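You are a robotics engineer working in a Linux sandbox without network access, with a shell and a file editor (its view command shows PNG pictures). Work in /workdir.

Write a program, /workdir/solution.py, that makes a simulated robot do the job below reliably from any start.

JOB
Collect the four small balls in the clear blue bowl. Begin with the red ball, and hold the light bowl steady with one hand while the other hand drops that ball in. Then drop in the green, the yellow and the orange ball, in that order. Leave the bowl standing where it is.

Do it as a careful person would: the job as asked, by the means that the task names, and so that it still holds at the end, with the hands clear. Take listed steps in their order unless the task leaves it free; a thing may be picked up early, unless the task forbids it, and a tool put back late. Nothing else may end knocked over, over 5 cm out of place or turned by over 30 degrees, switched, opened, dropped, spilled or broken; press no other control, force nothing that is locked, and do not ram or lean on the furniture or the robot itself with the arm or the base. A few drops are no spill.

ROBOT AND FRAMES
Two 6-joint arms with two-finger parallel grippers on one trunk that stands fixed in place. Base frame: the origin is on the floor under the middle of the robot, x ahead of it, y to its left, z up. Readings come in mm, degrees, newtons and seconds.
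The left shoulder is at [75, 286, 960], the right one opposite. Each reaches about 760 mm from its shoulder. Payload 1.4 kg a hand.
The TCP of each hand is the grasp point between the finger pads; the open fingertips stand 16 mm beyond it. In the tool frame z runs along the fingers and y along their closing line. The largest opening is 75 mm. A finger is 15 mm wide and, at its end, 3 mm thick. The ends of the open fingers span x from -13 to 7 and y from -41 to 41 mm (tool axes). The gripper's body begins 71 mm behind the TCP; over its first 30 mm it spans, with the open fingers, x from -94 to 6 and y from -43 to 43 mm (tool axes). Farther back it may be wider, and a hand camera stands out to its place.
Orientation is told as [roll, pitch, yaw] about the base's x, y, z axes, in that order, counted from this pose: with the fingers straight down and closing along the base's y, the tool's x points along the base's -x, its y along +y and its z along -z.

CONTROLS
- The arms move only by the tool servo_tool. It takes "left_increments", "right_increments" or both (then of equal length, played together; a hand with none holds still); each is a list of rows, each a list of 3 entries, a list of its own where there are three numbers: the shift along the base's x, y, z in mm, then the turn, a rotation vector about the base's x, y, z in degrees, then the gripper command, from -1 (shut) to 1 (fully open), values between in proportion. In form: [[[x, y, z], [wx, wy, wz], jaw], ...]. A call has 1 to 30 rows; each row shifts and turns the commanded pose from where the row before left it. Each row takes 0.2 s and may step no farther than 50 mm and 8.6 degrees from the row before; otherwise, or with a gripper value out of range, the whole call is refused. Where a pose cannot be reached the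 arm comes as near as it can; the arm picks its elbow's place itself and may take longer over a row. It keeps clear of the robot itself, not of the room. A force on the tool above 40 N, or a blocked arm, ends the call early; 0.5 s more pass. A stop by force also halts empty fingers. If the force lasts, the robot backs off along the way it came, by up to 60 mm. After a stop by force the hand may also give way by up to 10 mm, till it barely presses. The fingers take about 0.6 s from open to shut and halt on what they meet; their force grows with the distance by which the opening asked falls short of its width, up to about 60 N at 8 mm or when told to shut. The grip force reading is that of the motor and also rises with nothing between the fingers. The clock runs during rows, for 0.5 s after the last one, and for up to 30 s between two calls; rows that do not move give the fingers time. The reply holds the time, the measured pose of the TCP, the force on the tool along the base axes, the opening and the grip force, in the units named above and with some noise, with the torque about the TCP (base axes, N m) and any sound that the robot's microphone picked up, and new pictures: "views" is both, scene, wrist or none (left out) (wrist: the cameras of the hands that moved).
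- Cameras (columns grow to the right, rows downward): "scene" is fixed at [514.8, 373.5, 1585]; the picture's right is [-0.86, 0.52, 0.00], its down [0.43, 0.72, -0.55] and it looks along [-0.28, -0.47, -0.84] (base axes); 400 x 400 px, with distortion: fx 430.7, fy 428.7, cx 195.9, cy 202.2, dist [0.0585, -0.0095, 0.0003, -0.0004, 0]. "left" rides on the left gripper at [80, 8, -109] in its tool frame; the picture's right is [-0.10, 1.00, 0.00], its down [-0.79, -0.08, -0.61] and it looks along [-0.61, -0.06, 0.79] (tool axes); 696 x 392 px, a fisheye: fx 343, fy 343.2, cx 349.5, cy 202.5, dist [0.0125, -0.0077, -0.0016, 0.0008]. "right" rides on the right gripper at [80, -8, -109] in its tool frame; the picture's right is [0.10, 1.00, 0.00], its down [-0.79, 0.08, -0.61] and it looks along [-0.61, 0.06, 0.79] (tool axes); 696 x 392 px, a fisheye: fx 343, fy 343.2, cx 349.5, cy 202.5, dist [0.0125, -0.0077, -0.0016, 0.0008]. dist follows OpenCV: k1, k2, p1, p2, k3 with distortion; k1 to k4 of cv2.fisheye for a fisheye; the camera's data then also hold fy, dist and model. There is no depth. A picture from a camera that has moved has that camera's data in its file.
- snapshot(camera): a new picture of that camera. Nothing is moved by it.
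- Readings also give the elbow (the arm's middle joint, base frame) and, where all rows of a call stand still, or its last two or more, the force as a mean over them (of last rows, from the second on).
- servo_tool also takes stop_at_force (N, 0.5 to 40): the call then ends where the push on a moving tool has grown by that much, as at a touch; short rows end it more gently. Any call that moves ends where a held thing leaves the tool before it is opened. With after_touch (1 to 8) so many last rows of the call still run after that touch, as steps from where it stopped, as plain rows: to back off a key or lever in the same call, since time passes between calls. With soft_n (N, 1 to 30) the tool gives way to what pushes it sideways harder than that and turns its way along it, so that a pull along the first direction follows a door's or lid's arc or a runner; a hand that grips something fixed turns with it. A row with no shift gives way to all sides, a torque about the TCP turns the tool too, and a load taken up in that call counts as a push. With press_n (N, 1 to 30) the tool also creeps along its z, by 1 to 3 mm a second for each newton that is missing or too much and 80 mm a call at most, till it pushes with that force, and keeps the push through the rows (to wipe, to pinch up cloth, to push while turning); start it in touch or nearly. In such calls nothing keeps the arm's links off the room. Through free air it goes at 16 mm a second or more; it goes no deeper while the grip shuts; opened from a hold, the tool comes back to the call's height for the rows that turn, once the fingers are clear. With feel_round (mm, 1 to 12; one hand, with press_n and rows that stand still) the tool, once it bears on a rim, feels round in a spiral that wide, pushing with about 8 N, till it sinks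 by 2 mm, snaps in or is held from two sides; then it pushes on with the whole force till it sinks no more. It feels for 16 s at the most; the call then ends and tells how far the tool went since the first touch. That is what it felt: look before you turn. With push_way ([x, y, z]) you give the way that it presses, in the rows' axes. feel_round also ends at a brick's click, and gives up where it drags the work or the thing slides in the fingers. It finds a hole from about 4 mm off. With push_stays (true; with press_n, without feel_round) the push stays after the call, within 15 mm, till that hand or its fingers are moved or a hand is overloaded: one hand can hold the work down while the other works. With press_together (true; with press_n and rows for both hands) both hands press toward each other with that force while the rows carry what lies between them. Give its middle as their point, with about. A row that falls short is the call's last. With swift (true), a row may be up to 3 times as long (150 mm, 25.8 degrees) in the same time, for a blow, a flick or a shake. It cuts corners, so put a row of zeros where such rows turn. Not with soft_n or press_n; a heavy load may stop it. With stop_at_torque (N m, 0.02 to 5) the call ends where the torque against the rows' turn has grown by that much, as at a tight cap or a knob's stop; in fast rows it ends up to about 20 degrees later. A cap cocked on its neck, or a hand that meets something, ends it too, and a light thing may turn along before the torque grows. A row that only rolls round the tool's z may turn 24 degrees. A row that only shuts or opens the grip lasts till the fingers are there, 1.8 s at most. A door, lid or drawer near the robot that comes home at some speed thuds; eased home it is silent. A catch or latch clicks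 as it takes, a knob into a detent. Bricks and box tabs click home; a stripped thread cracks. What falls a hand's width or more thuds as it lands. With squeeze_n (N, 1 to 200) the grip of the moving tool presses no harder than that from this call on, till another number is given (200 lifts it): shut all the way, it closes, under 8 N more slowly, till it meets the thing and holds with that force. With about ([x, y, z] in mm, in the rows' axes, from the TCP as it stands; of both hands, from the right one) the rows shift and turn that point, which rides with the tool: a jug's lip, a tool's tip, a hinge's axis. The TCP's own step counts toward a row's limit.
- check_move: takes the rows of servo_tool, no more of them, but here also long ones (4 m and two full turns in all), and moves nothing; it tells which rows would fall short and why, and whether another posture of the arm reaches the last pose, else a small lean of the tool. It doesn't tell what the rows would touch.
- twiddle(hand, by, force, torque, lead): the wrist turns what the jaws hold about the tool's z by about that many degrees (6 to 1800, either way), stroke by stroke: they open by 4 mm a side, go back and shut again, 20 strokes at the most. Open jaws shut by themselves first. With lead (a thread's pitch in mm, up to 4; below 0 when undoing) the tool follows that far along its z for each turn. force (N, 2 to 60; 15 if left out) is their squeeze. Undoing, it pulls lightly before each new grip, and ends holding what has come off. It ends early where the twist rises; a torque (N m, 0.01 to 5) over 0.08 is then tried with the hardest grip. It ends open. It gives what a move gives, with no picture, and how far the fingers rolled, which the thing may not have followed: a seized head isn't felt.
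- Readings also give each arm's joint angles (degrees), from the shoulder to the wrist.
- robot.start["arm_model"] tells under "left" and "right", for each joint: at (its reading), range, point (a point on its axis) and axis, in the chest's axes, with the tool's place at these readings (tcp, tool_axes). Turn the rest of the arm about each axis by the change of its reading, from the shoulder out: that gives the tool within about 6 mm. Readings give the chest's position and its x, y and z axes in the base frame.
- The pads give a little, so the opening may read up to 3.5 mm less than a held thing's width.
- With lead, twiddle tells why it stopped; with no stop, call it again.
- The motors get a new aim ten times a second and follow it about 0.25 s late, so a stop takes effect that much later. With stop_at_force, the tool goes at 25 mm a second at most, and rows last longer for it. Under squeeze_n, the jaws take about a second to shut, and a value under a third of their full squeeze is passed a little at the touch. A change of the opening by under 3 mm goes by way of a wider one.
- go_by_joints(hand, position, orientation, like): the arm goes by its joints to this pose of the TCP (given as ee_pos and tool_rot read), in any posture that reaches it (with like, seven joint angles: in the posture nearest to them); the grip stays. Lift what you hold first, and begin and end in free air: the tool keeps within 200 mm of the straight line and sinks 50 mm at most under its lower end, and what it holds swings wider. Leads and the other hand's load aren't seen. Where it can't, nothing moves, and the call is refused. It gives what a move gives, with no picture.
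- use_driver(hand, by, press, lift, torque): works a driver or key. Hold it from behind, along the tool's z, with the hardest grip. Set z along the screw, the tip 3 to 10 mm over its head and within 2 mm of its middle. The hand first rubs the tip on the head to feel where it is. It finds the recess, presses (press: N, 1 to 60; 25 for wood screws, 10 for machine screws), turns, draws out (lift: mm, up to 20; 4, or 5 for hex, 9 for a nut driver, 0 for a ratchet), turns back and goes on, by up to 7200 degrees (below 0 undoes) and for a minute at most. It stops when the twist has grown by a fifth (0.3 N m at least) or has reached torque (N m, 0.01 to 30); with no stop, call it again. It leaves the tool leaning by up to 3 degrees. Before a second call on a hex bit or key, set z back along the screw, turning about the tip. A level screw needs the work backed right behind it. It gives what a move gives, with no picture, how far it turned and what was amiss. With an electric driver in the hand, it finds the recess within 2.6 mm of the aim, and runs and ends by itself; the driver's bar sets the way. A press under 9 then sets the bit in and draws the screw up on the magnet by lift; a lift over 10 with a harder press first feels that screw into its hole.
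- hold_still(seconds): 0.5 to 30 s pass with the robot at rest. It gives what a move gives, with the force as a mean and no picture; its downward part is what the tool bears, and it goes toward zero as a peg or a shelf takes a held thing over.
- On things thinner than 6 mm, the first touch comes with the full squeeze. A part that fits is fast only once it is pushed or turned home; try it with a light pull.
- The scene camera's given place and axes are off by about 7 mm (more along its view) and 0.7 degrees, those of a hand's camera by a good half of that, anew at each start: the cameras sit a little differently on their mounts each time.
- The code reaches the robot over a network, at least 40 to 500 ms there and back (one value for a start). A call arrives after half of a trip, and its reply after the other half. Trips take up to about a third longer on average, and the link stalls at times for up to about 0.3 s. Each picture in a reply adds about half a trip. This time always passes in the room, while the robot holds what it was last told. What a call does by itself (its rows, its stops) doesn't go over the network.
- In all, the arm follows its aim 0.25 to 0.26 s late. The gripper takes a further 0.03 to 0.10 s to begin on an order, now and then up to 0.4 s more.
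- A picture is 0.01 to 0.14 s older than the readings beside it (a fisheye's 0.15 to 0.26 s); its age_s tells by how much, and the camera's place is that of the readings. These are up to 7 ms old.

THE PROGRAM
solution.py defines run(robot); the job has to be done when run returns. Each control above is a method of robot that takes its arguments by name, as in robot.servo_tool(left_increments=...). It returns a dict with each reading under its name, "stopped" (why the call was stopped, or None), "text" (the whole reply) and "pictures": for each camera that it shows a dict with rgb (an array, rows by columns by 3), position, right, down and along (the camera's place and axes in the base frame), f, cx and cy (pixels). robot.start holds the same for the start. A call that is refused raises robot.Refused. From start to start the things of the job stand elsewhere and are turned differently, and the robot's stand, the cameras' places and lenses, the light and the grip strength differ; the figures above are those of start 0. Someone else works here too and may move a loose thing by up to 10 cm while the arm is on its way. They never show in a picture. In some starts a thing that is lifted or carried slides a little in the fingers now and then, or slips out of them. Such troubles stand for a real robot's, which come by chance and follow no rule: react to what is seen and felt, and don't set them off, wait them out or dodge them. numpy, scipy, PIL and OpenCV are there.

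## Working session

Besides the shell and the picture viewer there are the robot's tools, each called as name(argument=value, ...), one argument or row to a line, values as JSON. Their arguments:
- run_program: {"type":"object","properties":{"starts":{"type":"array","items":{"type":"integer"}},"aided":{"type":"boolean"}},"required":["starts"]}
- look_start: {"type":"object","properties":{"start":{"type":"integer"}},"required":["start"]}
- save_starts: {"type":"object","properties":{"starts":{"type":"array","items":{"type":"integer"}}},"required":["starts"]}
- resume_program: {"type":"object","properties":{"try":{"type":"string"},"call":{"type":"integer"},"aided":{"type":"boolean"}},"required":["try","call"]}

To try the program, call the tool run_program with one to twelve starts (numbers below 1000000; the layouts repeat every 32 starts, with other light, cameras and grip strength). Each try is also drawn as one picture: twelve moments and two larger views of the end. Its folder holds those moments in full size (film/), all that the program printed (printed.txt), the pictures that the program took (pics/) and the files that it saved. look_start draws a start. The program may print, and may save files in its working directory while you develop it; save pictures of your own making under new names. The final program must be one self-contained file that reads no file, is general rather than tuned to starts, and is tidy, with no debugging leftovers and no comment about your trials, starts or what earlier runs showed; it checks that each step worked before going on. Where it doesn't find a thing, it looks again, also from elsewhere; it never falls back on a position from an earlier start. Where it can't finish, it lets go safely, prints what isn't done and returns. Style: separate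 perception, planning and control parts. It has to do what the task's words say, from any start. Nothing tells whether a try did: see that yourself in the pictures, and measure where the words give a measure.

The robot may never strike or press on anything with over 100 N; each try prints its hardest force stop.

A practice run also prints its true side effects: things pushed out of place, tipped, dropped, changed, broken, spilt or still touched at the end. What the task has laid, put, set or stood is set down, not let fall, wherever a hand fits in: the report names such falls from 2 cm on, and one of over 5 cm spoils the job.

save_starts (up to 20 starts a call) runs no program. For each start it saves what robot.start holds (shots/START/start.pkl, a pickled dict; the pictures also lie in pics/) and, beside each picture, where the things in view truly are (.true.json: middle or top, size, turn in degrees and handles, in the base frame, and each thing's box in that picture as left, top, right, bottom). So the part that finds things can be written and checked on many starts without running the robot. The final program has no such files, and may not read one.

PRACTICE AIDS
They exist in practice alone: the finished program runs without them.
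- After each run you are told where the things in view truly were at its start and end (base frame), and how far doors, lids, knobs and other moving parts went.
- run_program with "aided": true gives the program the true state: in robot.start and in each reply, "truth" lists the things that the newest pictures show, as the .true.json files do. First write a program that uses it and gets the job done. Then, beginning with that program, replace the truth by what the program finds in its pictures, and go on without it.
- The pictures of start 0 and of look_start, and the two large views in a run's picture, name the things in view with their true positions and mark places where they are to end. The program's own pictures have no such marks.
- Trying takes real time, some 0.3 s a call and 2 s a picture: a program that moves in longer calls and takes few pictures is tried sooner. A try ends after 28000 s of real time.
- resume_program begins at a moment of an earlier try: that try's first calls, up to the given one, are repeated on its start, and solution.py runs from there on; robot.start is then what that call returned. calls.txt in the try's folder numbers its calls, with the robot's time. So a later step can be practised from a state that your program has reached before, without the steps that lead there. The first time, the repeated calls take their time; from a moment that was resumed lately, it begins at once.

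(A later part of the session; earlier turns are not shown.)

View /workdir/view/hold_024.png

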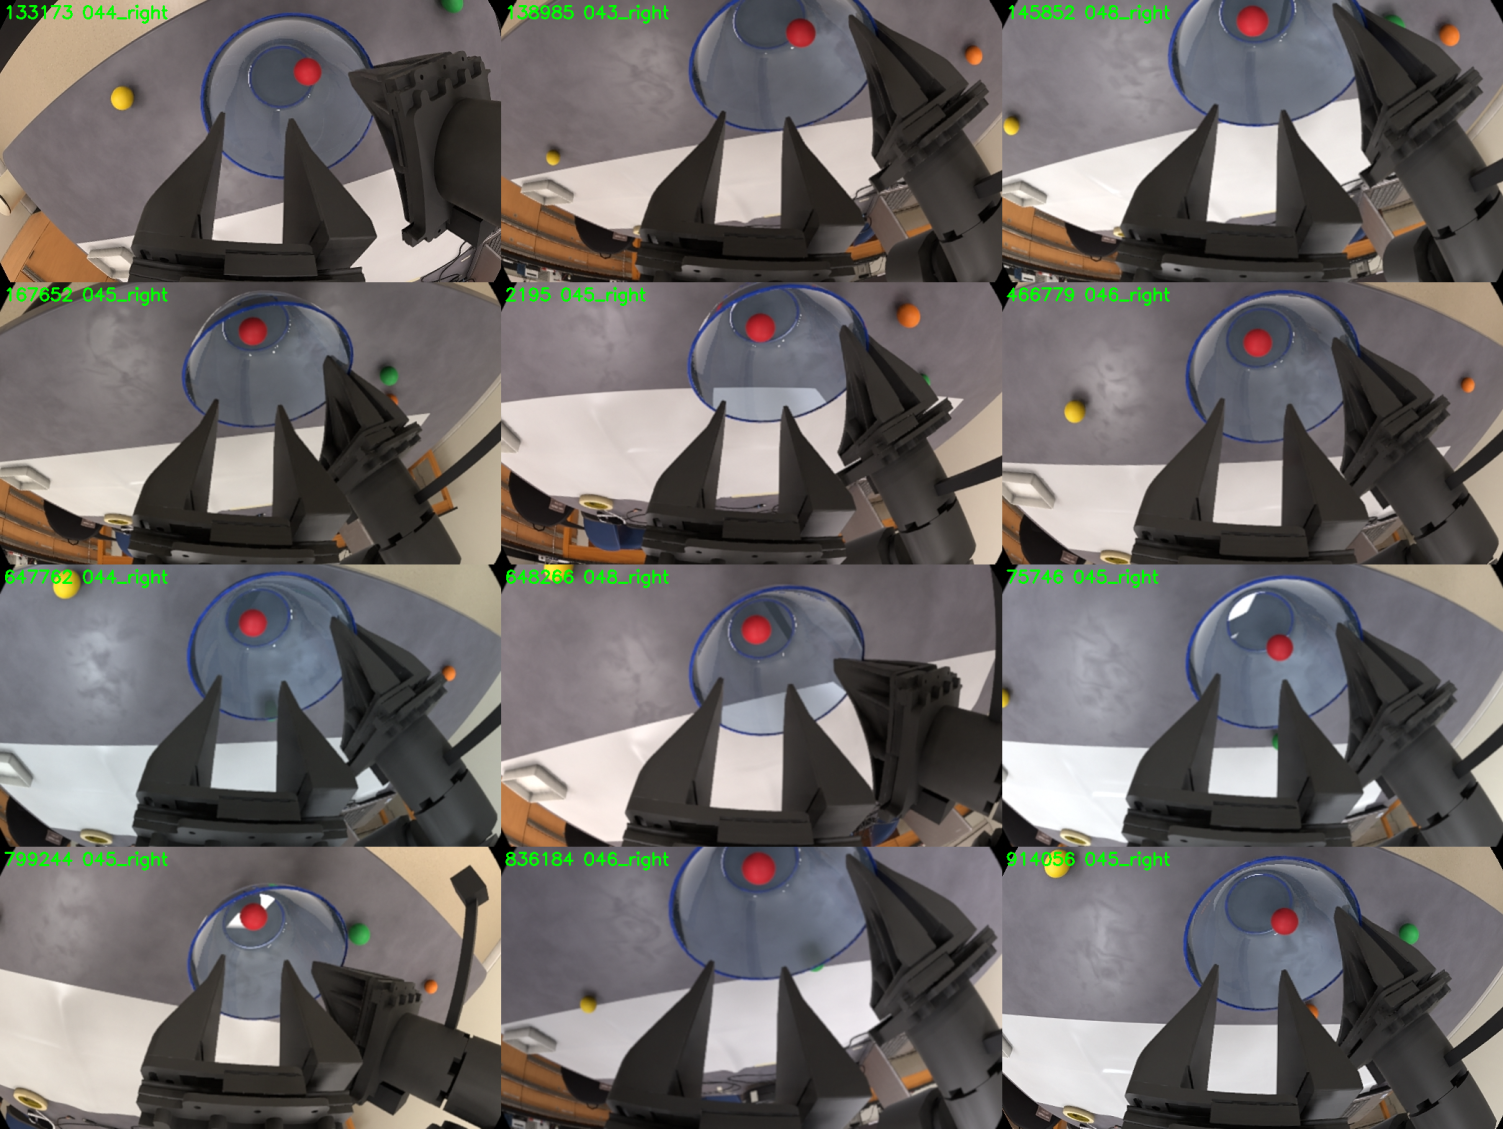

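View /workdir/view/hold_025.png

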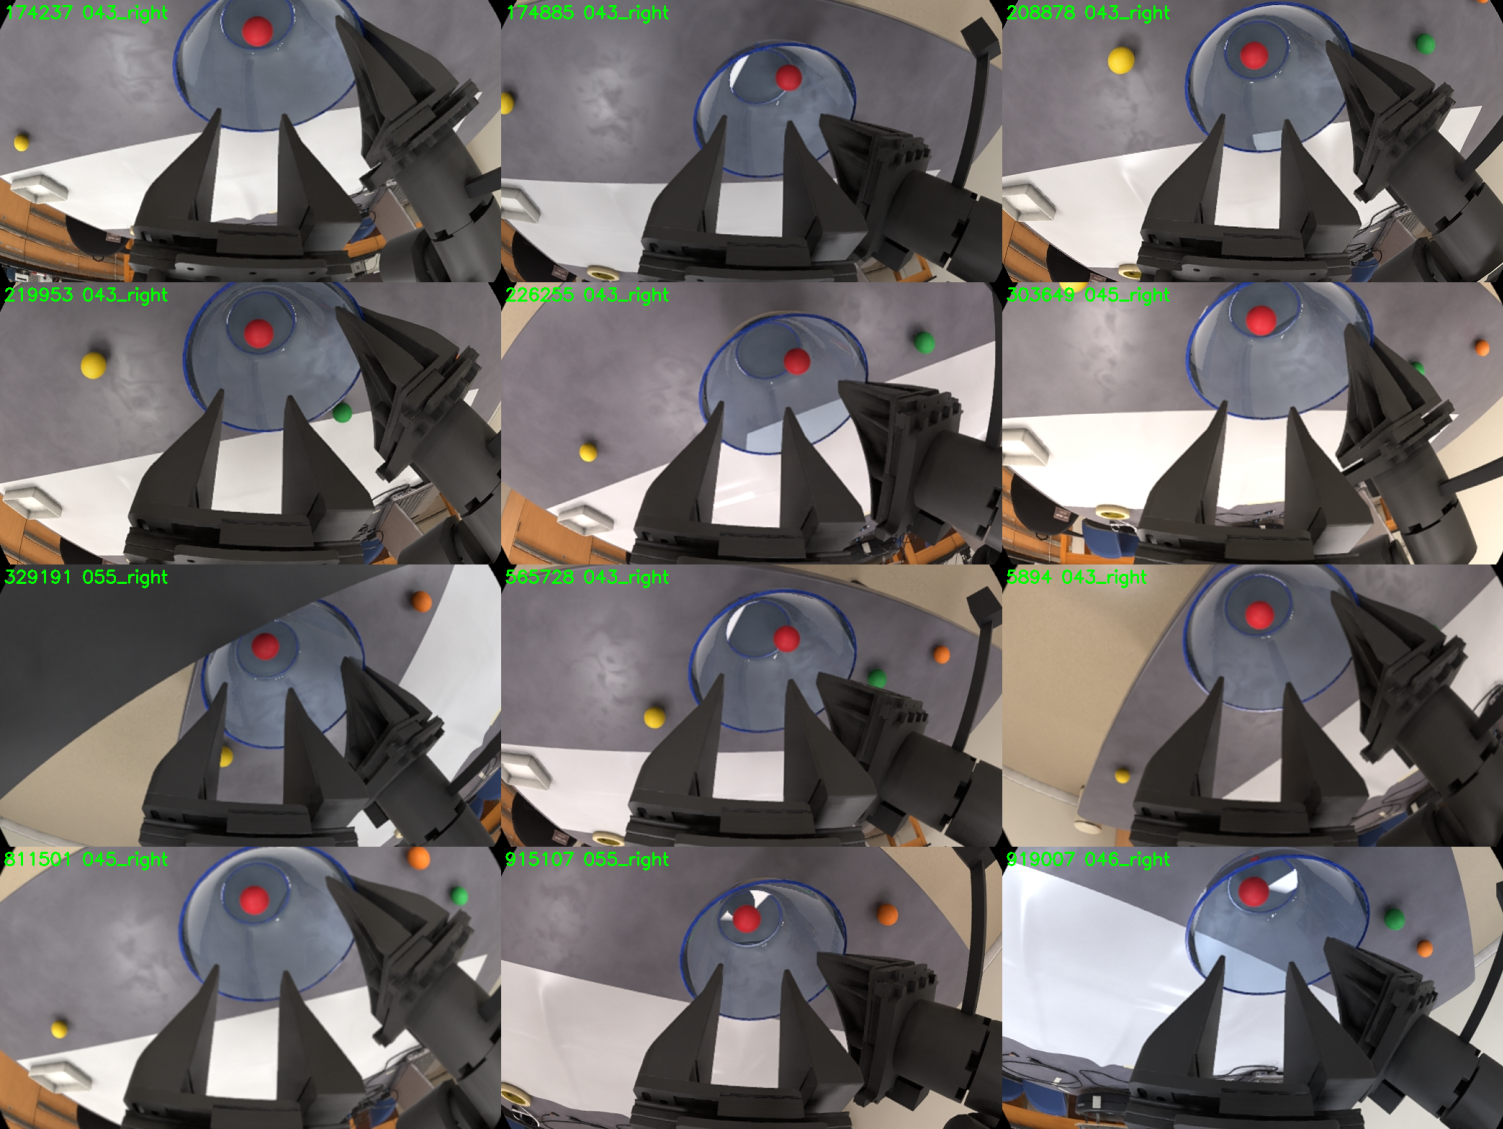

